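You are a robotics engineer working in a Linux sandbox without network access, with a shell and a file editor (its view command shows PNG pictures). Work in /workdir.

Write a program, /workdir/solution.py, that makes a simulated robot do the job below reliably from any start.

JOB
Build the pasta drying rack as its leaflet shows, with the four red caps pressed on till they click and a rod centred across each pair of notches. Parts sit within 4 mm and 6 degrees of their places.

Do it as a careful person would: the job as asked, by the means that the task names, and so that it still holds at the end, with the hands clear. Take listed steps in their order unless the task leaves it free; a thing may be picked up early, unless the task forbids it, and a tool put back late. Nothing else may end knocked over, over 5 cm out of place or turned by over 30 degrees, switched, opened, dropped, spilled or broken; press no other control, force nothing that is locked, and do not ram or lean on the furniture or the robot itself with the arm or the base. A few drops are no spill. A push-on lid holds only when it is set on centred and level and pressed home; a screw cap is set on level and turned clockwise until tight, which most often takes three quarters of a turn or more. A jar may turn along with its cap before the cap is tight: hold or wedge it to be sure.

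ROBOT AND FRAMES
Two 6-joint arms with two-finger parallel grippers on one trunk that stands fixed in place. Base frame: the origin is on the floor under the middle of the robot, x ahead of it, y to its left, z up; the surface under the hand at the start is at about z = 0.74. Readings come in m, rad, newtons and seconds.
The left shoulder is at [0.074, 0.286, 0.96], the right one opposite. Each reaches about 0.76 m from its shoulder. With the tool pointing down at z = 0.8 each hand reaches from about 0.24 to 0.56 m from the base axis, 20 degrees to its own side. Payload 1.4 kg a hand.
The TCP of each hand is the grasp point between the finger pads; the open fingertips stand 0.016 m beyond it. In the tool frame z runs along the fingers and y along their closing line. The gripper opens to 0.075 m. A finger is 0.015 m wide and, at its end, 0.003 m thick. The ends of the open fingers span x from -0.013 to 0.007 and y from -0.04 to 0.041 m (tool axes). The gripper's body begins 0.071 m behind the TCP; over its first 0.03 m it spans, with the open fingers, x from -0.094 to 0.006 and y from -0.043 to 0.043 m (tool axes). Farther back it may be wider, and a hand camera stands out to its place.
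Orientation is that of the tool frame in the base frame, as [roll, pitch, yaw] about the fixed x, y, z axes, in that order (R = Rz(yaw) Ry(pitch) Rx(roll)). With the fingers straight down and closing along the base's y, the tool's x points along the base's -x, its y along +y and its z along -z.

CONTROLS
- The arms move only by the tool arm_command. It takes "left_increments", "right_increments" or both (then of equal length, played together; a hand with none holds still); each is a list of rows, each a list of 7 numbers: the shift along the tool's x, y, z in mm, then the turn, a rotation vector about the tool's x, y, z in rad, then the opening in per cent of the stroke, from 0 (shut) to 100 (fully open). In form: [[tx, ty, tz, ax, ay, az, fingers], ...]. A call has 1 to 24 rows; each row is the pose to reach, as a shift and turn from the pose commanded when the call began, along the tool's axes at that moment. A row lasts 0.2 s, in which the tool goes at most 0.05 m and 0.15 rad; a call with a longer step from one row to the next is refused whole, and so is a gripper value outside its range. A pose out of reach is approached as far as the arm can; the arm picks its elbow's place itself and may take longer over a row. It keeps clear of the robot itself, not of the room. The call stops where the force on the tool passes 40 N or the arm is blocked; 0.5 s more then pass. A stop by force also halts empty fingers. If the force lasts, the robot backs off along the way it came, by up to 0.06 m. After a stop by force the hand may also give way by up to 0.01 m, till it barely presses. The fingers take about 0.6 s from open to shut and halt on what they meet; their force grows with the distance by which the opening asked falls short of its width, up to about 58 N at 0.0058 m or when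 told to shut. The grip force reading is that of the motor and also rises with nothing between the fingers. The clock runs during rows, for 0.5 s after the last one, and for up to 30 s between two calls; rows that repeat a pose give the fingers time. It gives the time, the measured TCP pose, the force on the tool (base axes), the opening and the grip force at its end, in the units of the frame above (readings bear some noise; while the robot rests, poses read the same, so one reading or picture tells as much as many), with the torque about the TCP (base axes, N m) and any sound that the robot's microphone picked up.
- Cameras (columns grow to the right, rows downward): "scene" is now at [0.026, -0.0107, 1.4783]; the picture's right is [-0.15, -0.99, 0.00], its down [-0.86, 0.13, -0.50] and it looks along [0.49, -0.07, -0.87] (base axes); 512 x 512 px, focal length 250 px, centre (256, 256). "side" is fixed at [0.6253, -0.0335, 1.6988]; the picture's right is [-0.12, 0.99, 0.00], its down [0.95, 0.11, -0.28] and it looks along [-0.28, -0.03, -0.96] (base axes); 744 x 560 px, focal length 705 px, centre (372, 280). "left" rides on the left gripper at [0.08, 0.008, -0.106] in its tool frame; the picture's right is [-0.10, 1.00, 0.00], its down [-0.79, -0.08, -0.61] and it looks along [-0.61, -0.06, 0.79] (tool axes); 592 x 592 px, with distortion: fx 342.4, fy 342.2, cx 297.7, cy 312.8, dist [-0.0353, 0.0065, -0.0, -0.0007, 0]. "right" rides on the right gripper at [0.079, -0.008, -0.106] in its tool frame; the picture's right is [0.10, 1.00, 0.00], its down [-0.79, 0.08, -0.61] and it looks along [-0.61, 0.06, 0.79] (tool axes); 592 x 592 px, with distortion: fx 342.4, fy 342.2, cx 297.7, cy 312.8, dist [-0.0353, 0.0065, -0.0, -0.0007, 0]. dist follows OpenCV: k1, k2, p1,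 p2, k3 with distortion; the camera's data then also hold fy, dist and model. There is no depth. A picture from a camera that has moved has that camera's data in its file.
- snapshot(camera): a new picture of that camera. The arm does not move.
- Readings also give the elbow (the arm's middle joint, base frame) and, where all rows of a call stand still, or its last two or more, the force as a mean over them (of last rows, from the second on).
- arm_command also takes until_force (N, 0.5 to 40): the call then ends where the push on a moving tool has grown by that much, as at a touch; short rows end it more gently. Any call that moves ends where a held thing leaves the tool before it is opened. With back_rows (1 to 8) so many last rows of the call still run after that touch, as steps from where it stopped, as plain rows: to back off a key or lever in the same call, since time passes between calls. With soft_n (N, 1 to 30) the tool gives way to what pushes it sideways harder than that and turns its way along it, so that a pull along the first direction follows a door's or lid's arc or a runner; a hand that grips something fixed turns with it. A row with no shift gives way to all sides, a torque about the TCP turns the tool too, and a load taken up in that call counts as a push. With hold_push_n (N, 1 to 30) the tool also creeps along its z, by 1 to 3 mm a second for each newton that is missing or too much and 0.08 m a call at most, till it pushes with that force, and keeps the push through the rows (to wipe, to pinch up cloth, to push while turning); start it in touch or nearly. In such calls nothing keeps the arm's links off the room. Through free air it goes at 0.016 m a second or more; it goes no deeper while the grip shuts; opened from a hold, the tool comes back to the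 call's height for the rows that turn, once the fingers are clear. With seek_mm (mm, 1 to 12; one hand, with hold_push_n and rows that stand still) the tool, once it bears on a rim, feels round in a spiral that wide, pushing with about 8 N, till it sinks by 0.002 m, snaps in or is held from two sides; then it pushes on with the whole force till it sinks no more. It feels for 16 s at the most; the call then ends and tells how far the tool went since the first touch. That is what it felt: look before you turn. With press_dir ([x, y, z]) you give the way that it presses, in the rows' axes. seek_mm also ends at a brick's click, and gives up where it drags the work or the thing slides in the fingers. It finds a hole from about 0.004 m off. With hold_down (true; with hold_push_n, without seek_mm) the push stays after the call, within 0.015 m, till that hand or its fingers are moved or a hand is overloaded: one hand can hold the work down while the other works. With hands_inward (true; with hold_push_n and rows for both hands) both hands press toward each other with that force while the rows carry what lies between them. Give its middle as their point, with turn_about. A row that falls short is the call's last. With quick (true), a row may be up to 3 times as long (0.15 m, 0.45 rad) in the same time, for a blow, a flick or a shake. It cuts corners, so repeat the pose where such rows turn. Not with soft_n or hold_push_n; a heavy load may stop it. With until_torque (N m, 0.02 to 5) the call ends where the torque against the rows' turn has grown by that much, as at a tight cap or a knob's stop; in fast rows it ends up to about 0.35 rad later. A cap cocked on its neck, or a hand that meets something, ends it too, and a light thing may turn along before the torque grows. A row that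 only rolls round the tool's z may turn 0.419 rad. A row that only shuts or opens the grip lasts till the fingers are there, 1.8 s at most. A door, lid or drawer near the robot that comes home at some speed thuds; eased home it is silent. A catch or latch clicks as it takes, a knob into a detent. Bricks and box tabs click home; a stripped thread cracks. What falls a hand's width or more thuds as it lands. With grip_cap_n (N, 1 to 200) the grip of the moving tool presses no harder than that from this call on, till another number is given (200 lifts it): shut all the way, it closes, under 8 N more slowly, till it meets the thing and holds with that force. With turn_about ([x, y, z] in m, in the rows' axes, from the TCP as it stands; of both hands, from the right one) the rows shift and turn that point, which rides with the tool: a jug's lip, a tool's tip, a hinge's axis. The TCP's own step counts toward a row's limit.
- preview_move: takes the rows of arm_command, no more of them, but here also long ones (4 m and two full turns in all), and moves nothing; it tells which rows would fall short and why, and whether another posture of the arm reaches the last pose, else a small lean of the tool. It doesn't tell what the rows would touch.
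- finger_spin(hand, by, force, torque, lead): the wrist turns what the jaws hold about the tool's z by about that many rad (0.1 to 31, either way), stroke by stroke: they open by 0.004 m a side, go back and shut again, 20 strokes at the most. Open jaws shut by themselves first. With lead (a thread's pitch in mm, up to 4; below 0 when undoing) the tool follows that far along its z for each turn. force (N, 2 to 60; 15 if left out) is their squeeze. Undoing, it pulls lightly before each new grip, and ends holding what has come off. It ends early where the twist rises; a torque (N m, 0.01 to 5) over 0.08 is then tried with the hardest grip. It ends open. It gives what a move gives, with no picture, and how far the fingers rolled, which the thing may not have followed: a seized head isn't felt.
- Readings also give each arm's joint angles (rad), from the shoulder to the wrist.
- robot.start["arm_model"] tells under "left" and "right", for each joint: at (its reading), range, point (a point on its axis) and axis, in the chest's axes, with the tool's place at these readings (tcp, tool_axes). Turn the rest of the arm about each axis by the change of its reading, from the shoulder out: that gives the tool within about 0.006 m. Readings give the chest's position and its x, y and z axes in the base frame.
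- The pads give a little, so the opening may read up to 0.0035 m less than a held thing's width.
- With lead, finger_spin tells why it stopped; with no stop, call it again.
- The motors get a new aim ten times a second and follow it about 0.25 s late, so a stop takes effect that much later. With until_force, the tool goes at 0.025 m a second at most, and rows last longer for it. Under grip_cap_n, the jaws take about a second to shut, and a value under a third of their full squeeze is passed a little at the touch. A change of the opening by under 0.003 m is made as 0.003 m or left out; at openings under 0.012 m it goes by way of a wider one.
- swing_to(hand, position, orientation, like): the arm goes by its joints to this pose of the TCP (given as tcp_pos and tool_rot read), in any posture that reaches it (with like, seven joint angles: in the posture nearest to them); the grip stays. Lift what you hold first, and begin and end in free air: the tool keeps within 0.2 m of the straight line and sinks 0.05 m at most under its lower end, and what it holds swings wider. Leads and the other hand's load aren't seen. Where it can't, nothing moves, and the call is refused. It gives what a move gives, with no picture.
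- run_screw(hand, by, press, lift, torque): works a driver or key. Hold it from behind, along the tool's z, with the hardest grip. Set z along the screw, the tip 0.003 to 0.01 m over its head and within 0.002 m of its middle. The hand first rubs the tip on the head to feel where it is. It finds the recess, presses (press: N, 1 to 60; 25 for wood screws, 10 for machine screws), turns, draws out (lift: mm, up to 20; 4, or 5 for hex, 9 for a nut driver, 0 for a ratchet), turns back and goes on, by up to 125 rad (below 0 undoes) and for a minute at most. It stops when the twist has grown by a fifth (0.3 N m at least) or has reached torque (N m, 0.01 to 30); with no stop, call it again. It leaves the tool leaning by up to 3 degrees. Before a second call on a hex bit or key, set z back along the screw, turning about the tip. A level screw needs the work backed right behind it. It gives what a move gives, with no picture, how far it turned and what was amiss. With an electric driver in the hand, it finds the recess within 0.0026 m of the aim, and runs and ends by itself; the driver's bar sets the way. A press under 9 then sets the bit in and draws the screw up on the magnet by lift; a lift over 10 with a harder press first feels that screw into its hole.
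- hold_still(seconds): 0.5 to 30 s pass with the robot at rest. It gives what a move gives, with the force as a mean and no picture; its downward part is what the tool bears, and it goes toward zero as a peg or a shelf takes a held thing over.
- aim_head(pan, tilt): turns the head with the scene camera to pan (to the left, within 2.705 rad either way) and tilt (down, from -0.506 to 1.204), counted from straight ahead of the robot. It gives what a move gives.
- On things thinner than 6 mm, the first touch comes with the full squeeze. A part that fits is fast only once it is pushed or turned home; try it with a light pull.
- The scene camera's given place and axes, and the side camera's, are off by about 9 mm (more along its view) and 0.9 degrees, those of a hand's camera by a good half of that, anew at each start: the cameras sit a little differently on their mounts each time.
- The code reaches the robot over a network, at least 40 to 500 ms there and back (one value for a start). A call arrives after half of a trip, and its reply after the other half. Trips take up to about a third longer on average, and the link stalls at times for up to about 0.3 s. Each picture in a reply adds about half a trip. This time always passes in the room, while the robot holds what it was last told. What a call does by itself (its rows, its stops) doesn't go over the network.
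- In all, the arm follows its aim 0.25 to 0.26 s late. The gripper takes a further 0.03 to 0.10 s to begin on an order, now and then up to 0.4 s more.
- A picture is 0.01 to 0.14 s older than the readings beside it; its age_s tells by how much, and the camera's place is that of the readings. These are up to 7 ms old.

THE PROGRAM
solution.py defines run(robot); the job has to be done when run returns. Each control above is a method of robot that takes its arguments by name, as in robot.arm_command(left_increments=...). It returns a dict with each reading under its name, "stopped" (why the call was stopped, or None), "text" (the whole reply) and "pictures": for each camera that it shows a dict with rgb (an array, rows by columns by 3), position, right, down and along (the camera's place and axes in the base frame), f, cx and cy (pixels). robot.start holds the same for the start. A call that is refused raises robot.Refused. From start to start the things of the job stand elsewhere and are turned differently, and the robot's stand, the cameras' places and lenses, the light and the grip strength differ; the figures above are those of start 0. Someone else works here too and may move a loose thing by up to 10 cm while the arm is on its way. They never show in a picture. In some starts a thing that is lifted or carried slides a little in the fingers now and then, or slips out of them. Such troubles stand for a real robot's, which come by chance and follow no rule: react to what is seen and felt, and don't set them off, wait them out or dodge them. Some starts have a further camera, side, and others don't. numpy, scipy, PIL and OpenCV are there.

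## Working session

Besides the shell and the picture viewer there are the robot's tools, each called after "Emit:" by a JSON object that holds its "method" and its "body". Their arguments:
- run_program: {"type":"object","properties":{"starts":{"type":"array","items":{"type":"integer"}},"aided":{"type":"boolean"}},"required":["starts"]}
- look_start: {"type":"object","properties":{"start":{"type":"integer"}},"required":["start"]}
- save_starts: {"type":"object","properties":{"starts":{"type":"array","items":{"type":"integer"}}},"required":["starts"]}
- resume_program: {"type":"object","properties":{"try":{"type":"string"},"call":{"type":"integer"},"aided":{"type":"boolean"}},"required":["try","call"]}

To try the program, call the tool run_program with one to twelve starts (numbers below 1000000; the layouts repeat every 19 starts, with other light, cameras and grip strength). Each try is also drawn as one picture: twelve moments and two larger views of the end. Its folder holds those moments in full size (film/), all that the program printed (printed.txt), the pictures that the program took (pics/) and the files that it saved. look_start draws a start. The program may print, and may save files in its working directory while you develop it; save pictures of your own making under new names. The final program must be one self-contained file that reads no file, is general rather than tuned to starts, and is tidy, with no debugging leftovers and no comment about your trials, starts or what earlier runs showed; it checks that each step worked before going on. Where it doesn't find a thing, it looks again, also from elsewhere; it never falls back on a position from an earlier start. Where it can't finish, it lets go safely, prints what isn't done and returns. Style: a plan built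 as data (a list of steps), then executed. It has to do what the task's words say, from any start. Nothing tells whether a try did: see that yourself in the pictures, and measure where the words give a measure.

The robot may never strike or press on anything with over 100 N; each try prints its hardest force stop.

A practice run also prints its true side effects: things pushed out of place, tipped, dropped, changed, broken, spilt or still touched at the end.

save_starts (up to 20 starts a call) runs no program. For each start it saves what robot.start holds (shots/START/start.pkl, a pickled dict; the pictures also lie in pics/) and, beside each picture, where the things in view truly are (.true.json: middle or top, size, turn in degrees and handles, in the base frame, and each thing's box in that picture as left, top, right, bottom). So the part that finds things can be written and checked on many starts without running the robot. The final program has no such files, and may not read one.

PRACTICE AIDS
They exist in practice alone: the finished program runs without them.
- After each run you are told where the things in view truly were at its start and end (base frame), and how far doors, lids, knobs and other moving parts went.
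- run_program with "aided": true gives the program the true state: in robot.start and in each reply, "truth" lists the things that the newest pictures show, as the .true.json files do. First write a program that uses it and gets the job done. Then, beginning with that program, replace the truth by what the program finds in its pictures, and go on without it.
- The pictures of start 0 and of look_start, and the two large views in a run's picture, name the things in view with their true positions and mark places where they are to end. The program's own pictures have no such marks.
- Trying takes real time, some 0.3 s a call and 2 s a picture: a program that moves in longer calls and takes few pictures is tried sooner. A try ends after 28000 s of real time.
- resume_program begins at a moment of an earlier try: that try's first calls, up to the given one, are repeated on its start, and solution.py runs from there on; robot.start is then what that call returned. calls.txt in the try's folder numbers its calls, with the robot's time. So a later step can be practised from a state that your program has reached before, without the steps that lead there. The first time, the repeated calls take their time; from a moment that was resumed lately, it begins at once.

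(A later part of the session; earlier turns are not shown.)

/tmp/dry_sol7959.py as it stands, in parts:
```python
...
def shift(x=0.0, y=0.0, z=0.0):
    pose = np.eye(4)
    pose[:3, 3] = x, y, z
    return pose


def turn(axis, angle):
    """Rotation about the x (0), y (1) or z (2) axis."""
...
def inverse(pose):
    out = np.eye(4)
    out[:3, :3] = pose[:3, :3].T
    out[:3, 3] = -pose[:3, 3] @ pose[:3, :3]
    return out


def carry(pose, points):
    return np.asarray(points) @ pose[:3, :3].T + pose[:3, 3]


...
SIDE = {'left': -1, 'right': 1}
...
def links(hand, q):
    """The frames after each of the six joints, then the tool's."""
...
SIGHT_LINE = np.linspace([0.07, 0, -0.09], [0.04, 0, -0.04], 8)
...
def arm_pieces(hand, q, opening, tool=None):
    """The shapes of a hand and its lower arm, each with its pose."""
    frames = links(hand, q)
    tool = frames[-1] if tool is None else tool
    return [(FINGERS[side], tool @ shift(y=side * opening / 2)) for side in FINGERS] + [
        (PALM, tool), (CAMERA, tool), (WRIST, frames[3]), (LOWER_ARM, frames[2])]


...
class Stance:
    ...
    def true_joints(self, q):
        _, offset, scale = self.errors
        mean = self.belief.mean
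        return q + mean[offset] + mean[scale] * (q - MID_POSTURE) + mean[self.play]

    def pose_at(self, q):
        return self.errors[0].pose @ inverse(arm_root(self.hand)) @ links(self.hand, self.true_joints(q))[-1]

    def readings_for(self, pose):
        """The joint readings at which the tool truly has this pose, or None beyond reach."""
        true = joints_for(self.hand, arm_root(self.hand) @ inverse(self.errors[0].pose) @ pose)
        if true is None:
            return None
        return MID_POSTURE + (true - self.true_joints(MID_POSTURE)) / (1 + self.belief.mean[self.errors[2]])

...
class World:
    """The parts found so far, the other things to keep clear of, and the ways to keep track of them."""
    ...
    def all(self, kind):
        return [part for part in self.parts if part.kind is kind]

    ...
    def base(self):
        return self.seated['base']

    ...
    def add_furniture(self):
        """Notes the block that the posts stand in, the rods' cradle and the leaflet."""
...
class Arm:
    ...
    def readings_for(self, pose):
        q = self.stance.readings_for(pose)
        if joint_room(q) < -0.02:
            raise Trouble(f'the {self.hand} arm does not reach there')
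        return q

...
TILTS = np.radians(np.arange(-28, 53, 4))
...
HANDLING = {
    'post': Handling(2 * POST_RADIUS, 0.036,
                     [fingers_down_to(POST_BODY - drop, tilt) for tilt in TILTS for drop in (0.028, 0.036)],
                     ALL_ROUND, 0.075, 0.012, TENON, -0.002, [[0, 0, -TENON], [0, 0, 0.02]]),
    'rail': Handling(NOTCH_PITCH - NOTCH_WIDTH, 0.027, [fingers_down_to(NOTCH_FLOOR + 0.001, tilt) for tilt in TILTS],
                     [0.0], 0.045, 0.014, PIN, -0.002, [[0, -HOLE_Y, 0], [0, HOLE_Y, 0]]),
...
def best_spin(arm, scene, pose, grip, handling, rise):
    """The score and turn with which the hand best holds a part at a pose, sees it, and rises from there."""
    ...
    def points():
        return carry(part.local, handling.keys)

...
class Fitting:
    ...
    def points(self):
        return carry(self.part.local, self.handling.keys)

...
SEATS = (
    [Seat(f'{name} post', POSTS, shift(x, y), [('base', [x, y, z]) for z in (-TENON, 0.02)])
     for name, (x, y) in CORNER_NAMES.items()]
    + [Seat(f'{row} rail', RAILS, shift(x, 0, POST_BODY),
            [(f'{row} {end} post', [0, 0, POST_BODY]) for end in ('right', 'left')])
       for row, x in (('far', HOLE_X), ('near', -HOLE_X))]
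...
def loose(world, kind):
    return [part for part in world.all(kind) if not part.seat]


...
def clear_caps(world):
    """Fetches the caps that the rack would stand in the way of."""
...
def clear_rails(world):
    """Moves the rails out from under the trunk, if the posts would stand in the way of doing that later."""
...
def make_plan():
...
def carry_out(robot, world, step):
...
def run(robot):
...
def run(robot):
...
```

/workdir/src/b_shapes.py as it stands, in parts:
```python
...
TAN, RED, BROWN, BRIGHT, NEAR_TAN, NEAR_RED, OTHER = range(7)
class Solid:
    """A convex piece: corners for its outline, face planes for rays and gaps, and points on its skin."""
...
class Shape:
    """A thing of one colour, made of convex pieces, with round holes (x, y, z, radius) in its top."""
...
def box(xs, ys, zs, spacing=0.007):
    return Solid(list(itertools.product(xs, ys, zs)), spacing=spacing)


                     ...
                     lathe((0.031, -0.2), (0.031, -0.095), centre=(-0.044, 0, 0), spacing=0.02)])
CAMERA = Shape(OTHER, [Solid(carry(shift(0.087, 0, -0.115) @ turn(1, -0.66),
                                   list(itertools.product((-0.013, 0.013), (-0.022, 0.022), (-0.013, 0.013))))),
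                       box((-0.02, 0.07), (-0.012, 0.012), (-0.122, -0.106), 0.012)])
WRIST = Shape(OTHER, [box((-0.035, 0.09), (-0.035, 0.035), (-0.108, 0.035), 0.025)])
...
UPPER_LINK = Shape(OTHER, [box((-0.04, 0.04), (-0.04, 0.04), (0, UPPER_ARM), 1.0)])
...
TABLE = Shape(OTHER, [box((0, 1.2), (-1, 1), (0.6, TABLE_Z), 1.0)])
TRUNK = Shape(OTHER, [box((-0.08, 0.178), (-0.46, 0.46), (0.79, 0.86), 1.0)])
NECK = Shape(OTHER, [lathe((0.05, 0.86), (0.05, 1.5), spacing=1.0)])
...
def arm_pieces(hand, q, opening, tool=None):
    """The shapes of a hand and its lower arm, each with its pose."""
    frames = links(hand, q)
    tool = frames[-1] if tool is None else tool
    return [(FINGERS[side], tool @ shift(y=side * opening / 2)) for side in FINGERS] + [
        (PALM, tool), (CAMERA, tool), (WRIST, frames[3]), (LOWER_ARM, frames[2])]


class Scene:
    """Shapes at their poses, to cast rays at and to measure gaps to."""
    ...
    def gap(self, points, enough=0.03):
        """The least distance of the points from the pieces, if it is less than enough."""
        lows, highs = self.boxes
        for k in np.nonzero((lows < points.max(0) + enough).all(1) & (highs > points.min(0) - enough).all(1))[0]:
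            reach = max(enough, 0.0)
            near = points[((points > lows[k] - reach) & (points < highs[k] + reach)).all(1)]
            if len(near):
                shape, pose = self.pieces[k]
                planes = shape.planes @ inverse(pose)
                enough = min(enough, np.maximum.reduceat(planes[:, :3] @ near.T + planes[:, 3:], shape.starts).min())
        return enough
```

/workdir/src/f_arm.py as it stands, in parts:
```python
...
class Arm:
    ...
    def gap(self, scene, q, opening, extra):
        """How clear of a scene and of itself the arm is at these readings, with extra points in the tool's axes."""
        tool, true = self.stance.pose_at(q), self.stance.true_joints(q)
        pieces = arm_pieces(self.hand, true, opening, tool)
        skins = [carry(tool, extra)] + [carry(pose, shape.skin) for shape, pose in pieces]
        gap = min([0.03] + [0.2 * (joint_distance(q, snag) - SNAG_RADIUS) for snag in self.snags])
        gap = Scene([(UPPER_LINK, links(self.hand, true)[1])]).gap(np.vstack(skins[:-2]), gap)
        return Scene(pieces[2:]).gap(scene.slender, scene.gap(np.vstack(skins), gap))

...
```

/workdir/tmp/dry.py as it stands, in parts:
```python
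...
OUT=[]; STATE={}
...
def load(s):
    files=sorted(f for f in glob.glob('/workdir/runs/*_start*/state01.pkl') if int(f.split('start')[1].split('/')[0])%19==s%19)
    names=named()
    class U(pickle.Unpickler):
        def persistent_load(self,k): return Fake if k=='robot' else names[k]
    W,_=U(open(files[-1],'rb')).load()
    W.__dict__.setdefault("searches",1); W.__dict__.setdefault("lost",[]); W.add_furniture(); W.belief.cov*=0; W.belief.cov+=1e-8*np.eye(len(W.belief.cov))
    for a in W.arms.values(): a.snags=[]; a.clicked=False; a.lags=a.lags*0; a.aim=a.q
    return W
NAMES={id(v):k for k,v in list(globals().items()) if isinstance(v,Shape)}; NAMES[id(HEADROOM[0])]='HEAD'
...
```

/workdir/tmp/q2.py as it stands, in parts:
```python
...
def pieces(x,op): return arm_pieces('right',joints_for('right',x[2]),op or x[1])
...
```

```bash
cd /workdir; export OMP_NUM_THREADS=1 OPENBLAS_NUM_THREADS=1; cat > tmp/ed.py <<'EOF'
def sub(path, a, b, n=1):
    path='/workdir/src/'+path; s=open(path).read(); assert s.count(a)==n,(path,a,s.count(a)); open(path,'w').write(s.replace(a,b))
EOF
python3 - <<'EOF'
import sys; sys.path.insert(0,'tmp'); from ed import sub
sub('b_shapes.py','''CAMERA = Shape(OTHER, [Solid(carry(shift(0.087, 0, -0.115) @ turn(1, -0.66),
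                                   list(itertools.product((-0.013, 0.013), (-0.022, 0.022), (-0.013, 0.013))))),
                       box((-0.02, 0.07), (-0.012, 0.012), (-0.122, -0.106), 0.012)])''','''CAMERA = Shape(OTHER, [Solid(carry(shift(0.086, 0, -0.121) @ turn(1, -0.68), box(*[(-0.013, 0.013)] * 3).corners)),
                       box((-0.02, 0.07), (-0.012, 0.012), (-0.125, -0.106), 0.012)])''')
sub('b_shapes.py','(CAMERA, tool), (WRIST','(CAMERA, tool @ shift(y=-0.007 * SIDE[hand])), (WRIST')
sub('b_shapes.py','box((-0.08, 0.178), (-0.46, 0.46), (0.79, 0.86), 1.0)','box((-0.08, 0.167), (-0.46, 0.46), (0.792, 0.862), 1.0)')
sub('f_arm.py','''        gap = Scene([(UPPER_LINK, links(self.hand, true)[1])]).gap(np.vstack(skins[:-2]), gap)
''','''        own = [(UPPER_LINK, links(self.hand, true)[1]), (TRUNK, tool @ inverse(links(self.hand, q)[-1]))]
        gap = Scene(own).gap(np.vstack(skins[:-2]), gap)
''')
sub('f_arm.py','''        """How clear of a scene and of itself the arm is at these readings, with extra points in the tool's axes."""
''','''        """How clear of a scene and of itself the arm is at these readings, with extra points in the tool's axes. The
        robot goes by its readings to keep off its trunk, so the trunk also counts where it seems to be by them."""
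''')
EOF
python3 - <<'EOF'
import sys; sys.path.insert(0,'/workdir/tmp'); import dry, cProfile, pstats
from dry import *
W=load(10); STATE['gaps']={}
cProfile.run('clear_caps(W); clear_rails(W)','/tmp/prof'); print(OUT)
pstats.Stats('/tmp/prof').sort_stats('cumtime').print_stats(22)
EOF
```

```text
['>r8@416', '>r-8@316']
Fri Dec 25 16:12:23 2026    /tmp/prof

         7317226 function calls (7317102 primitive calls) in 13.835 seconds

   Ordered by: cumulative time
   List reduced from 310 to 22 due to restriction <22>

   ncalls  tottime  percall  cumtime  percall filename:lineno(function)
        1    0.000    0.000   13.835   13.835 {built-in method builtins.exec}
        1    0.000    0.000   13.835   13.835 <string>:1(<module>)
     1724    0.176    0.000   13.468    0.008 /tmp/dry_sol8049.py:1305(best_spin)
       33    0.006    0.000   13.467    0.408 /tmp/dry_sol8049.py:1326(holds)
     8725    0.102    0.000   11.070    0.001 /tmp/dry_sol8049.py:1185(gap)
        1    0.000    0.000   11.024   11.024 /tmp/dry_sol8049.py:1910(clear_caps)
    26344    2.393    0.000    8.205    0.000 /tmp/dry_sol8049.py:315(gap)
        7    0.000    0.000    6.687    0.955 /tmp/dry_sol8049.py:1886(within_reach)
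   391250    5.168    0.000    5.168    0.000 {method 'reduce' of 'numpy.ufunc' objects}
        6    0.000    0.000    4.751    0.792 /tmp/dry_sol8049.py:1875(seat_holds)
        1    0.000    0.000    2.811    2.811 /tmp/dry_sol8049.py:1921(clear_rails)
   137838    0.050    0.000    2.399    0.000 {method 'all' of 'numpy.ndarray' objects}
        2    0.000    0.000    2.396    1.198 /tmp/dry_sol8049.py:1891(lay_over)
        2    0.000    0.000    2.031    1.015 /tmp/dry_sol8049.py:1355(choose_layover)
    35064    0.567    0.000    1.932    0.000 /tmp/dry_sol8049.py:107(links)
   165991    0.053    0.000    1.550    0.000 {method 'min' of 'numpy.ndarray' objects}
    44318    0.739    0.000    1.511    0.000 /tmp/dry_sol8049.py:134(joints_for)
    79995    0.027    0.000    1.419    0.000 {method 'max' of 'numpy.ndarray' objects}
   359350    0.770    0.000    1.313    0.000 /tmp/dry_sol8049.py:36(turn)
```

```bash
cd /workdir; export OMP_NUM_THREADS=1 OPENBLAS_NUM_THREADS=1; python3 - <<'EOF'
import sys; sys.path.insert(0,'tmp'); from ed import sub
sub('b_shapes.py','''        lows, highs = self.boxes
        for k in np.nonzero((lows < points.max(0) + enough).all(1) & (highs > points.min(0) - enough).all(1))[0]:
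            reach = max(enough, 0.0)
            near = points[((points > lows[k] - reach) & (points < highs[k] + reach)).all(1)]
            if len(near):
                shape, pose = self.pieces[k]
                planes = shape.planes @ inverse(pose)
                enough = min(enough, np.maximum.reduceat(planes[:, :3] @ near.T + planes[:, 3:], shape.starts).min())
        return enough
''','''        (lows, highs), points, reach = self.boxes, points.T.copy(), max(enough, 0.0)
        for k in np.nonzero((lows < points.max(1) + reach).all(1) & (highs > points.min(1) - reach).all(1))[0]:
            near = points[:, ((points > lows[k, :, None] - reach) & (points < highs[k, :, None] + reach)).all(0)]
            if near.size:
                shape, pose = self.pieces[k]
                planes = shape.planes @ inverse(pose)
                enough = min(enough, np.maximum.reduceat(planes[:, :3] @ near + planes[:, 3:], shape.starts).min())
                reach = max(enough, 0.0)
        return enough
''')
EOF
cat > tmp/dd.sh <<'EOF'
#!/bin/bash
# dd.sh args... : dry runs on two CPUs
export OMP_NUM_THREADS=1 OPENBLAS_NUM_THREADS=1
cd /workdir; printf '%s\n' "$@" | xargs -P 2 -n 1 python3 tmp/dry.py 2>&1 | sort -n
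EOF
chmod +x tmp/dd.sh; A=1 timeout 575 tmp/dd.sh $(seq 0 18)
```

```text
                                                                                                          ~~~~~~~~~^^^^^^^^^^^^^
                                                                                                          ~~~~~~~~~^^^^^^^^^^^^^
                                                                                                          ~~~~~~~~~^^^^^^^^^^^^^
                                                                                                          ~~~~~~~~~^^^^^^^^^^^^^
                                                                                                          ~~~~~~~~~^^^^^^^^^^^^^
                                                                                                          ~~~~~~~~~^^^^^^^^^^^^^
                                                         ~~~~~~~^^^^^^^^^^^^^^^^^^^^
                                                         ~~~~~~~^^^^^^^^^^^^^^^^^^^^
                                                         ~~~~~~~^^^^^^^^^^^^^^^^^^^^
                                                         ~~~~~~~^^^^^^^^^^^^^^^^^^^^
                                                         ~~~~~~~^^^^^^^^^^^^^^^^^^^^
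                                                         ~~~~~~~^^^^^^^^^^^^^^^^^^^^
                                                ~~~~~~~~~^^^^^^^^^^^^^^^^^^^^^^^
                                                ~~~~~~~~~^^^^^^^^^^^^^^^^^^^^^^^
                                                ~~~~~~~~~^^^^^^^^^^^^^^^^^^^^^^^
                                                ~~~~~~~~~^^^^^^^^^^^^^^^^^^^^^^^
                                                ~~~~~~~~~^^^^^^^^^^^^^^^^^^^^^^^
                                                ~~~~~~~~~^^^^^^^^^^^^^^^^^^^^^^^
                                   ^^^^^^^^^^
                                   ^^^^^^^^^^
                                   ^^^^^^^^^^
                                   ^^^^^^^^^^
                                   ^^^^^^^^^^
                                   ^^^^^^^^^^
                           ^^^^^^^^^^^^^
                           ^^^^^^^^^^^^^
                           ^^^^^^^^^^^^^
                           ^^^^^^^^^^^^^
                           ^^^^^^^^^^^^^
                           ^^^^^^^^^^^^^
                         ~~~~~~~~^^^^^^^^^^^^^^^^^^^^^^^^^
                         ~~~~~~~~^^^^^^^^^^^^^^^^^^^^^^^^^
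                         ~~~~~~~~^^^^^^^^^^^^^^^^^^^^^^^^^
                         ~~~~~~~~^^^^^^^^^^^^^^^^^^^^^^^^^
                         ~~~~~~~~^^^^^^^^^^^^^^^^^^^^^^^^^
                         ~~~~~~~~^^^^^^^^^^^^^^^^^^^^^^^^^
             ~~~~~~~~~~~~~~^^^^^^
             ~~~~~~~~~~~~~~^^^^^^
             ~~~~~~~~~~~~~~^^^^^^
             ~~~~~~~~~~~~~~^^^^^^
             ~~~~~~~~~~~~~~^^^^^^
             ~~~~~~~~~~~~~~^^^^^^
         ~~~^^^^^^^^^^^
         ~~~^^^^^^^^^^^
         ~~~^^^^^^^^^^^
         ~~~^^^^^^^^^^^
         ~~~^^^^^^^^^^^
         ~~~^^^^^^^^^^^
    (lows, highs), points, reach = self.boxes, points.T.copy(), max(enough, 0.0)
    (lows, highs), points, reach = self.boxes, points.T.copy(), max(enough, 0.0)
    (lows, highs), points, reach = self.boxes, points.T.copy(), max(enough, 0.0)
    (lows, highs), points, reach = self.boxes, points.T.copy(), max(enough, 0.0)
    (lows, highs), points, reach = self.boxes, points.T.copy(), max(enough, 0.0)
    (lows, highs), points, reach = self.boxes, points.T.copy(), max(enough, 0.0)
    STATE['gaps']={}; so,sys.stdout=sys.stdout,(sys.stdout if os.environ.get('N') else io.StringIO()); ok=carry_out(Fake,W,step); sys.stdout=so
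    STATE['gaps']={}; so,sys.stdout=sys.stdout,(sys.stdout if os.environ.get('N') else io.StringIO()); ok=carry_out(Fake,W,step); sys.stdout=so
    STATE['gaps']={}; so,sys.stdout=sys.stdout,(sys.stdout if os.environ.get('N') else io.StringIO()); ok=carry_out(Fake,W,step); sys.stdout=so
    STATE['gaps']={}; so,sys.stdout=sys.stdout,(sys.stdout if os.environ.get('N') else io.StringIO()); ok=carry_out(Fake,W,step); sys.stdout=so
    STATE['gaps']={}; so,sys.stdout=sys.stdout,(sys.stdout if os.environ.get('N') else io.StringIO()); ok=carry_out(Fake,W,step); sys.stdout=so
    STATE['gaps']={}; so,sys.stdout=sys.stdout,(sys.stdout if os.environ.get('N') else io.StringIO()); ok=carry_out(Fake,W,step); sys.stdout=so
    arm.travel(goals.pop(joint_distance(np.array(goals), arm.q).argmin()))
    arm.travel(goals.pop(joint_distance(np.array(goals), arm.q).argmin()))
    arm.travel(goals.pop(joint_distance(np.array(goals), arm.q).argmin()))
    arm.travel(goals.pop(joint_distance(np.array(goals), arm.q).argmin()))
    arm.travel(goals.pop(joint_distance(np.array(goals), arm.q).argmin()))
    arm.travel(goals.pop(joint_distance(np.array(goals), arm.q).argmin()))
    corners = [carry(pose, shape.corners) for shape, pose in self.pieces]
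    corners = [carry(pose, shape.corners) for shape, pose in self.pieces]
    corners = [carry(pose, shape.corners) for shape, pose in self.pieces]
    corners = [carry(pose, shape.corners) for shape, pose in self.pieces]
    corners = [carry(pose, shape.corners) for shape, pose in self.pieces]
    corners = [carry(pose, shape.corners) for shape, pose in self.pieces]
    end_gaps = np.array([self.gap(scene, q, opening, load) for q in ends])
    end_gaps = np.array([self.gap(scene, q, opening, load) for q in ends])
    end_gaps = np.array([self.gap(scene, q, opening, load) for q in ends])
    end_gaps = np.array([self.gap(scene, q, opening, load) for q in ends])
    end_gaps = np.array([self.gap(scene, q, opening, load) for q in ends])
    end_gaps = np.array([self.gap(scene, q, opening, load) for q in ends])
    for hand,spots in SURVEY.items(): OUT.append(str(len(look_at(W.arms[hand],spots))))
    for hand,spots in SURVEY.items(): OUT.append(str(len(look_at(W.arms[hand],spots))))
    for hand,spots in SURVEY.items(): OUT.append(str(len(look_at(W.arms[hand],spots))))
    for hand,spots in SURVEY.items(): OUT.append(str(len(look_at(W.arms[hand],spots))))
    for hand,spots in SURVEY.items(): OUT.append(str(len(look_at(W.arms[hand],spots))))
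    for hand,spots in SURVEY.items(): OUT.append(str(len(look_at(W.arms[hand],spots))))
    for q in self.find_path(goal):
    for q in self.find_path(goal):
    for q in self.find_path(goal):
    for q in self.find_path(goal):
    for q in self.find_path(goal):
    for q in self.find_path(goal):
    other.rest()
    other.rest()
    other.rest()
    other.rest()
    other.rest()
    other.rest()
    return Scene(pieces[2:]).gap(scene.slender, scene.gap(np.vstack(skins), gap))
    return Scene(pieces[2:]).gap(scene.slender, scene.gap(np.vstack(skins), gap))
    return Scene(pieces[2:]).gap(scene.slender, scene.gap(np.vstack(skins), gap))
    return Scene(pieces[2:]).gap(scene.slender, scene.gap(np.vstack(skins), gap))
    return Scene(pieces[2:]).gap(scene.slender, scene.gap(np.vstack(skins), gap))
    return Scene(pieces[2:]).gap(scene.slender, scene.gap(np.vstack(skins), gap))
    self.go(joints_for(self.hand, hand_pose((0.24, -0.44 * side, 1.04), -0.65 * side, 0.2)))
    self.go(joints_for(self.hand, hand_pose((0.24, -0.44 * side, 1.04), -0.65 * side, 0.2)))
    self.go(joints_for(self.hand, hand_pose((0.24, -0.44 * side, 1.04), -0.65 * side, 0.2)))
    self.go(joints_for(self.hand, hand_pose((0.24, -0.44 * side, 1.04), -0.65 * side, 0.2)))
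    self.go(joints_for(self.hand, hand_pose((0.24, -0.44 * side, 1.04), -0.65 * side, 0.2)))
    self.go(joints_for(self.hand, hand_pose((0.24, -0.44 * side, 1.04), -0.65 * side, 0.2)))
    step.action(world, *step.arguments)
    step.action(world, *step.arguments)
    step.action(world, *step.arguments)
    step.action(world, *step.arguments)
    step.action(world, *step.arguments)
    step.action(world, *step.arguments)
    try: go0(self,goal)
    try: go0(self,goal)
    try: go0(self,goal)
    try: go0(self,goal)
    try: go0(self,goal)
    try: go0(self,goal)
    val = self.func(instance)
    val = self.func(instance)
    val = self.func(instance)
    val = self.func(instance)
    val = self.func(instance)
    val = self.func(instance)
    ~~~~~~~^^^^^^^^^^^^^^^^^^^^^^^^^^^^^^^^^^^^^^^^^^^^^^^^^^^^^^^^^^^^^^^^^^^^^^^^^^^^^^^^^
    ~~~~~~~^^^^^^^^^^^^^^^^^^^^^^^^^^^^^^^^^^^^^^^^^^^^^^^^^^^^^^^^^^^^^^^^^^^^^^^^^^^^^^^^^
    ~~~~~~~^^^^^^^^^^^^^^^^^^^^^^^^^^^^^^^^^^^^^^^^^^^^^^^^^^^^^^^^^^^^^^^^^^^^^^^^^^^^^^^^^
    ~~~~~~~^^^^^^^^^^^^^^^^^^^^^^^^^^^^^^^^^^^^^^^^^^^^^^^^^^^^^^^^^^^^^^^^^^^^^^^^^^^^^^^^^
    ~~~~~~~^^^^^^^^^^^^^^^^^^^^^^^^^^^^^^^^^^^^^^^^^^^^^^^^^^^^^^^^^^^^^^^^^^^^^^^^^^^^^^^^^
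    ~~~~~~~^^^^^^^^^^^^^^^^^^^^^^^^^^^^^^^^^^^^^^^^^^^^^^^^^^^^^^^^^^^^^^^^^^^^^^^^^^^^^^^^^
    ~~~~~~~~~~^^
    ~~~~~~~~~~^^
    ~~~~~~~~~~^^
    ~~~~~~~~~~^^
    ~~~~~~~~~~^^
    ~~~~~~~~~~^^
    ~~~~~~~~~~^^^^^^^^^^^^^^^^^^^^^^^^^^^^^^^^^^^^^^^^^^^^^^^^^^^^^^^^^^^^
    ~~~~~~~~~~^^^^^^^^^^^^^^^^^^^^^^^^^^^^^^^^^^^^^^^^^^^^^^^^^^^^^^^^^^^^
    ~~~~~~~~~~^^^^^^^^^^^^^^^^^^^^^^^^^^^^^^^^^^^^^^^^^^^^^^^^^^^^^^^^^^^^
    ~~~~~~~~~~^^^^^^^^^^^^^^^^^^^^^^^^^^^^^^^^^^^^^^^^^^^^^^^^^^^^^^^^^^^^
    ~~~~~~~~~~^^^^^^^^^^^^^^^^^^^^^^^^^^^^^^^^^^^^^^^^^^^^^^^^^^^^^^^^^^^^
    ~~~~~~~~~~^^^^^^^^^^^^^^^^^^^^^^^^^^^^^^^^^^^^^^^^^^^^^^^^^^^^^^^^^^^^
    ~~~~~~~~~~~^^^^^^^^^^^^^^^^^^^^^^^^
    ~~~~~~~~~~~^^^^^^^^^^^^^^^^^^^^^^^^
    ~~~~~~~~~~~^^^^^^^^^^^^^^^^^^^^^^^^
    ~~~~~~~~~~~^^^^^^^^^^^^^^^^^^^^^^^^
    ~~~~~~~~~~~^^^^^^^^^^^^^^^^^^^^^^^^
    ~~~~~~~~~~~^^^^^^^^^^^^^^^^^^^^^^^^
  File "/tmp/dry_sol8073.py", line 1194, in gap
  File "/tmp/dry_sol8073.py", line 1201, in find_path
  File "/tmp/dry_sol8073.py", line 1243, in travel
  File "/tmp/dry_sol8073.py", line 1247, in go
  File "/tmp/dry_sol8073.py", line 1267, in rest
  File "/tmp/dry_sol8073.py", line 1403, in look_at
  File "/tmp/dry_sol8073.py", line 2045, in carry_out
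  File "/tmp/dry_sol8073.py", line 294, in boxes
  File "/tmp/dry_sol8073.py", line 317, in gap
  File "/tmp/dry_sol8074.py", line 1194, in gap
  File "/tmp/dry_sol8074.py", line 1201, in find_path
  File "/tmp/dry_sol8074.py", line 1243, in travel
  File "/tmp/dry_sol8074.py", line 1247, in go
  File "/tmp/dry_sol8074.py", line 1267, in rest
  File "/tmp/dry_sol8074.py", line 1403, in look_at
  File "/tmp/dry_sol8074.py", line 2045, in carry_out
  File "/tmp/dry_sol8074.py", line 294, in boxes
  File "/tmp/dry_sol8074.py", line 317, in gap
  File "/tmp/dry_sol8075.py", line 1194, in gap
  File "/tmp/dry_sol8075.py", line 1201, in find_path
  File "/tmp/dry_sol8075.py", line 1243, in travel
  File "/tmp/dry_sol8075.py", line 1247, in go
  File "/tmp/dry_sol8075.py", line 1267, in rest
  File "/tmp/dry_sol8075.py", line 1403, in look_at
  File "/tmp/dry_sol8075.py", line 2045, in carry_out
  File "/tmp/dry_sol8075.py", line 294, in boxes
  File "/tmp/dry_sol8075.py", line 317, in gap
  File "/tmp/dry_sol8077.py", line 1194, in gap
  File "/tmp/dry_sol8077.py", line 1201, in find_path
  File "/tmp/dry_sol8077.py", line 1243, in travel
  File "/tmp/dry_sol8077.py", line 1247, in go
  File "/tmp/dry_sol8077.py", line 1267, in rest
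  File "/tmp/dry_sol8077.py", line 1403, in look_at
  File "/tmp/dry_sol8077.py", line 2045, in carry_out
  File "/tmp/dry_sol8077.py", line 294, in boxes
  File "/tmp/dry_sol8077.py", line 317, in gap
  File "/tmp/dry_sol8078.py", line 1194, in gap
  File "/tmp/dry_sol8078.py", line 1201, in find_path
  File "/tmp/dry_sol8078.py", line 1243, in travel
  File "/tmp/dry_sol8078.py", line 1247, in go
  File "/tmp/dry_sol8078.py", line 1267, in rest
  File "/tmp/dry_sol8078.py", line 1403, in look_at
  File "/tmp/dry_sol8078.py", line 2045, in carry_out
  File "/tmp/dry_sol8078.py", line 294, in boxes
  File "/tmp/dry_sol8078.py", line 317, in gap
  File "/tmp/dry_sol8079.py", line 1194, in gap
  File "/tmp/dry_sol8079.py", line 1201, in find_path
  File "/tmp/dry_sol8079.py", line 1243, in travel
  File "/tmp/dry_sol8079.py", line 1247, in go
  File "/tmp/dry_sol8079.py", line 1267, in rest
  File "/tmp/dry_sol8079.py", line 1403, in look_at
  File "/tmp/dry_sol8079.py", line 2045, in carry_out
  File "/tmp/dry_sol8079.py", line 294, in boxes
  File "/tmp/dry_sol8079.py", line 317, in gap
  File "/workdir/tmp/dry.py", line 49, in go
  File "/workdir/tmp/dry.py", line 49, in go
  File "/workdir/tmp/dry.py", line 49, in go
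  File "/workdir/tmp/dry.py", line 49, in go
  File "/workdir/tmp/dry.py", line 49, in go
  File "/workdir/tmp/dry.py", line 49, in go
  File "/workdir/tmp/dry.py", line 82, in fake_survey
  File "/workdir/tmp/dry.py", line 82, in fake_survey
  File "/workdir/tmp/dry.py", line 82, in fake_survey
  File "/workdir/tmp/dry.py", line 82, in fake_survey
  File "/workdir/tmp/dry.py", line 82, in fake_survey
  File "/workdir/tmp/dry.py", line 82, in fake_survey
  File "/workdir/tmp/dry.py", line 94, in <module>
  File "/workdir/tmp/dry.py", line 94, in <module>
  File "/workdir/tmp/dry.py", line 94, in <module>
  File "/workdir/tmp/dry.py", line 94, in <module>
  File "/workdir/tmp/dry.py", line 94, in <module>
  File "/workdir/tmp/dry.py", line 94, in <module>
AttributeError: 'Shape' object has no attribute 'corners'
AttributeError: 'Shape' object has no attribute 'corners'
AttributeError: 'Shape' object has no attribute 'corners'
AttributeError: 'Shape' object has no attribute 'corners'
AttributeError: 'Shape' object has no attribute 'corners'
AttributeError: 'Shape' object has no attribute 'corners'
Traceback (most recent call last):
Traceback (most recent call last):
Traceback (most recent call last):
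Traceback (most recent call last):
Traceback (most recent call last):
Traceback (most recent call last):
3 9 7 | >r32@286 | | r44 r16 r32 r28 | r40:1.7 >r0@364 r24:1.2 | l40 r24 l20 r36 | l28e l24e l24e l20e l20e l20e | 65s
7 9 7 | >r-28:2.2@254 {fRAIL-1} | >r0@395 >r-4@295 | r24 r12 r12 r12 | r24 r12 | l28 r16 r20 r20 | r24e r16e r20e l8 l4 l8 | 60s
8 9 7 | | | r36 r24 r24 r32 | r36:1.4 r20 | r40 r32 r24 r40 | r24e r20e r20e r20e r24e r28e | 31s
9 9 7 | | | r40 r20 r28 r28 | r36:1.6 >r0@341 r24 | r44:1.2 r24 r32 r40:1.2 | l20e l24e l20e l20e l16e l8 | 34s
10 9 7 | | >r8@416 >r-8@316 | r36 r16 r24 r24 | r36:1.5 r20 | l40 r20 l-24 r-28 | l24e l20e l8 l12 l12 l12 | 42s
11 9 7 | >r32@292 | | r36 r20 r20 r16 | r32:1.4 >r0@358 r20 | l36 r24 r28 r12 | r24e r20e r20e l24e l24e l24e | 66s
12 9 7 | >r24@265 | >r8@415 >r-12@300 | r36 r16 r24 r20 | r32:1.4 r12:1.3 | l24 r20 l-20 r-16 | r8 r12 l8 l12 l8 l8 | 68s
13 9 7 | | | r40 r20 r24 r20 | r36:1.5 >r0@327 r20 | l44 r24 r28 r36 | r24e r20e r16e l24e l24e l24e | 39s
14 9 7 | | | r40 r20 r24 r20 | r36:1.5 >r0@337 r20 | l36 r24 r32 r32 | l28e l24e l20e l20e l16e l8 | 39s
15 9 7 | >r28@392 | | r40 r24 r24 r32 | r36:1.5 r24 | r44 r28 r28 r36 | r24e r20e r24e l24e l20e l20e | 47s
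16 9 7 | | | r28 r16 r16 r24 | r28:1.3 >r0@313 r16 | r36 r24 r-16 r-28:1.5 | r12 r12 r12e r16 r20 r16 | 39s
17 9 7 | | | r40 r24 r24 r24 | r40:1.6 >r0@338 r24 | r48:1.3 r32 r36 r40 | r24e r20e r24e l24e l20e l24e | 30s
18 9 7 | >r28@383 | | r40 r24 r28 r20 | r40:1.6 >r0@348 r20 | l40 r32 r32 r16 | r24e r20e l24e l28e l24e l24e | 64s
```

```bash
cd /workdir; export OMP_NUM_THREADS=1 OPENBLAS_NUM_THREADS=1; python3 - <<'EOF'
s=open('tmp/dry.py').read()
s=s.replace('W.add_furniture(); W.belief.cov*=0','W.add_furniture(); W.fixtures=World().fixtures; W.headroom=[]; W.belief.cov*=0')
open('tmp/dry.py','w').write(s)
EOF
sed -i 's/2>&1 | sort -n/2>\&1 | grep -E "^[0-9]|Error" | sort -n/' tmp/dd.sh; for s in 7 10 11 13 14 15 16; do echo $s $(grep -E "choice|layover" runs/027_start$s/notes.txt | sed -E 's/.*(choice|layover) (.).*tilt (-?[0-9]+).*/\1\2\3/; s/choice//; s/layover/>/'); done; A=1 timeout 575 tmp/dd.sh 0 1 2 4 5 6
```

```text
7 >r0 >r-12 r24 r12 r16 r12 r24 r8 r32 r20 r20 r28 r24 r16 r20 l8 l12 r12 l8
10 >r-24 >r-24 >r8 >r-12 >r4 r36 r16 r24 r24 r36 r24 l24 r20 r28 l44 l16 l16 l8 l12 l12 l8
11 r36 r20 r20 r16 r32 >r0 r20 l40 r24 r28 r52 r24 r20 r20 l24 l20 l24
13 r40 r20 r24 r20 r36 >r0 r20 l44 r24 r28 r36 r36 r36 r36 r24 r20 r20 l24 l20 l24
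14 r40 r20 r24 r20 r36 >r-4 r20 l36 r44 r24 r32 r36 l28 l24 l20 l16 l12 l8
15 >r28 r40 r24 r24 r32 r36 r24 r44 r28 r28 r36 r24 r20 r24 l20 l16 l24
16 r28 r16 r16 r24 r28 >r-4 r16 r36 r24 r20 r24 r12 r12 r16 r16 r20 r16
0 9 7 | | | r36 r16 r20 r20 | r32:1.4 >r0@339 r20 | l32 r20 r28 r12 | r24e r16e r16e l20e l20e l20e | 42s
1 9 7 | | | r40 r20 r24 r24 | r36:1.6 r12:1.7 <the right arm does not reach there> <the right arm does not reach there> <the right arm does not reach there> <the right arm does not reach there> <the right arm does not reach there> {cTRUNK2} FAILED 8 15s
2 9 7 | >r32@281 | | r32 r16 r24 r32 | r32:1.4 >r0@344 r16 | l36 r20 r24 r32 | r20e r20e r16e l24e l20e l32e | 65s
4 9 7 | | | r36 r16 r20 r24 | r32:1.4 >r0@344 r20 | l32 r20 r28 r-16 | r28e r24e l24e l24e l20e l20e | 42s
5 9 7 | | | l44 r24 r32 r24 | r44:1.8 >r0@334 r28:1.3 | l32 r28 l32 r20 | l28e l24e l20e l20e l16e l20e | 40s
6 9 7 | >r28@287 | | r32 r16 r20 r20 | r28:1.3 >r0@340 r16 | l36 r20 r24 r20 | r12 r12e r16e l24e l20e l24e | 55s
```

```bash
cd /workdir; export OMP_NUM_THREADS=1 OPENBLAS_NUM_THREADS=1; cat > tmp/why.py <<'EOF'
"""why.py start step : for the loose parts of that step's kind, the scores here and there by tilt, with what limits them"""
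import sys; sys.path.insert(0,'/workdir/tmp'); import dry; from dry import *
def limit(arm,scene,q,opening):
    true=arm.stance.true_joints(q); tool=arm.stance.pose_at(q); out=[]
    for n,(sh,po) in list(zip('ffpcwl',arm_pieces(arm.hand,true,opening,tool)))+[('s',(None,tool))]:
        pts=carry(po,sh.skin if sh else SIGHT_LINE)
        for o in scene.pieces+([(UPPER_LINK,links(arm.hand,true)[1]),(TRUNK,tool@inverse(links(arm.hand,q)[-1]))] if n not in 'wl' else []):
            d=Scene([o]).gap(pts)
            if n in 'pcwl': d=Scene([(sh,po)]).gap(Scene([o]).slender,d)
            out.append((d,n+NAMES.get(id(o[0]),'?')[:3]))
    return min(out)
def row(arm,scene,pose,H,rise,grips):
    out=[]
    for g in grips:
        sc,spin=best_spin(arm,scene,pose,g,H,rise)
        if sc==-np.inf and len(H.spins)>1: out.append('%-13s'%'  -'); continue
        qs=[arm.stance.readings_for(shift(z=z)@pose@turn(2,spin)@g) for z in (0,rise/2,rise)]
        if min(map(joint_room,qs))<0.03: out.append('%-13s'%'  J'); continue
        d,n=min(limit(arm,scene,q,H.opening) for q in qs); out.append('%-13s'%('%.1f %s%d'%(-max(sc,-9),n,1000*d)))
    return ''.join(out)
def advance(arg,stop):
    s,*seed=map(int,arg.split(':')); W=load(s); STATE['gaps']={}
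    for step in make_plan()[1:stop]: carry_out(Fake,W,step)
    return W
if __name__=='__main__':
    n=int(sys.argv[2]); W=advance(sys.argv[1],n); seat=SEATS[n-3]; H=HANDLING[seat.kind.name]; per=len(H.grips)//len(TILTS); k=int(sys.argv[3]) if len(sys.argv)>3 else 0
    sel=range(0,len(TILTS),2); grips=[H.grips[i*per+k] for i in sel]; scene=Scene(W.pieces())
    print(' '*18+''.join('%-13d'%round(np.degrees(TILTS[i])) for i in sel))
    for arm in W.arms.values():
        print('%-18s'%(arm.hand[0]+' seat')+row(arm,scene,W.base.pose@seat.place,H,H.depth+0.02,grips))
        for p in loose(W,seat.kind): print('%-18s'%('%s %d,%d'%(arm.hand[0],*p.pose[:2,3]*1000))+row(arm,scene,p.pose,H,H.wait,grips))
EOF
python3 tmp/why.py 16 11; python3 tmp/why.py 1 8; N=1 STOP=9 python3 tmp/dry.py 1 | tail -12 | cut -c1-200
```

```text
                  -28          -20          -12          -4           4            12           20           28           36           44           52           
l seat            0.6 fRAI6    0.7 fRAI6    1.0 fRAI7      -            -            -          0.6 fRAI7    0.4 fRAI8    0.5 fRAI9    0.5 fRAI9    0.7 fRAI9    
l 365,-270          -            -            -            -            -            -            -            -            -          1.2 fRAI2    0.9 fTAB5    
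l 609,-204          -            -            -            -            -            -            -            -            -            -            -          
r seat            0.6 fRAI6    0.7 fRAI8    0.8 fRAI7      -            -          0.9 fRAI6    0.4 fRAI8    0.4 fRAI8    0.4 fRAI9    0.6 fRAI9    0.7 fRAI8    
r 365,-270        0.5 fTAB5    0.6 fTAB5    0.3 fTAB5    0.3 fTAB5    0.5 wRAI4      -            -          0.8 fPOS4    0.6 fTAB5    0.7 fTAB5    0.9 fTAB5    
r 609,-204        1.2 fTAB5      -            -            -            -            -            -            -            -          1.6 lRAI2    1.6 c?2      
                  -28          -20          -12          -4           4            12           20           28           36           44           52           
l seat              J            J            J            J            J            J            J            J          1.0 c?30     0.6 c?30     0.6 c?30     
l 292,-80           J            J          1.1 fRAI1    0.9 fRAI1    0.9 fRAI0    1.0 cTRU0    9.0 cTRU-13  9.0 cTRU-31  9.0 cTRU-32  9.0 cTRU-33  9.0 cTRU-33  
r seat              J            J            J            J            J          0.8 c?30     0.2 c?30     0.2 c?30     0.3 c?30     0.4 c?30     0.6 c?30     
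r 292,-80         1.0 fRAI0    0.9 fRAI0    0.8 fRAI0    0.8 fRAI1    0.8 fRAI1    1.0 cTRU0    9.0 cTRU-16  9.0 cTRU-32  9.0 cTRU-33  9.0 cTRU-33  9.0 cTRU-34  
 choice right -1.79 [292.2, -80.5, 740.2] tilt 12 spin 0.00
fit the near rail: the right arm does not reach there
TROUBLE fit the near rail the right arm does not reach there
fit the near rail: the right arm does not reach there
TROUBLE fit the near rail the right arm does not reach there
fit the near rail: the right arm does not reach there
TROUBLE fit the near rail the right arm does not reach there
fit the near rail: the right arm does not reach there
TROUBLE fit the near rail the right arm does not reach there
fit the near rail: the right arm does not reach there
TROUBLE fit the near rail the right arm does not reach there
1 9 7 | | | r40 r20 r24 r24 | r36:1.6 r12:1.7 <the right arm does not reach there> <the right arm does not reach there> <the right arm does not reach there> <the right arm does not reach there> <the r
```

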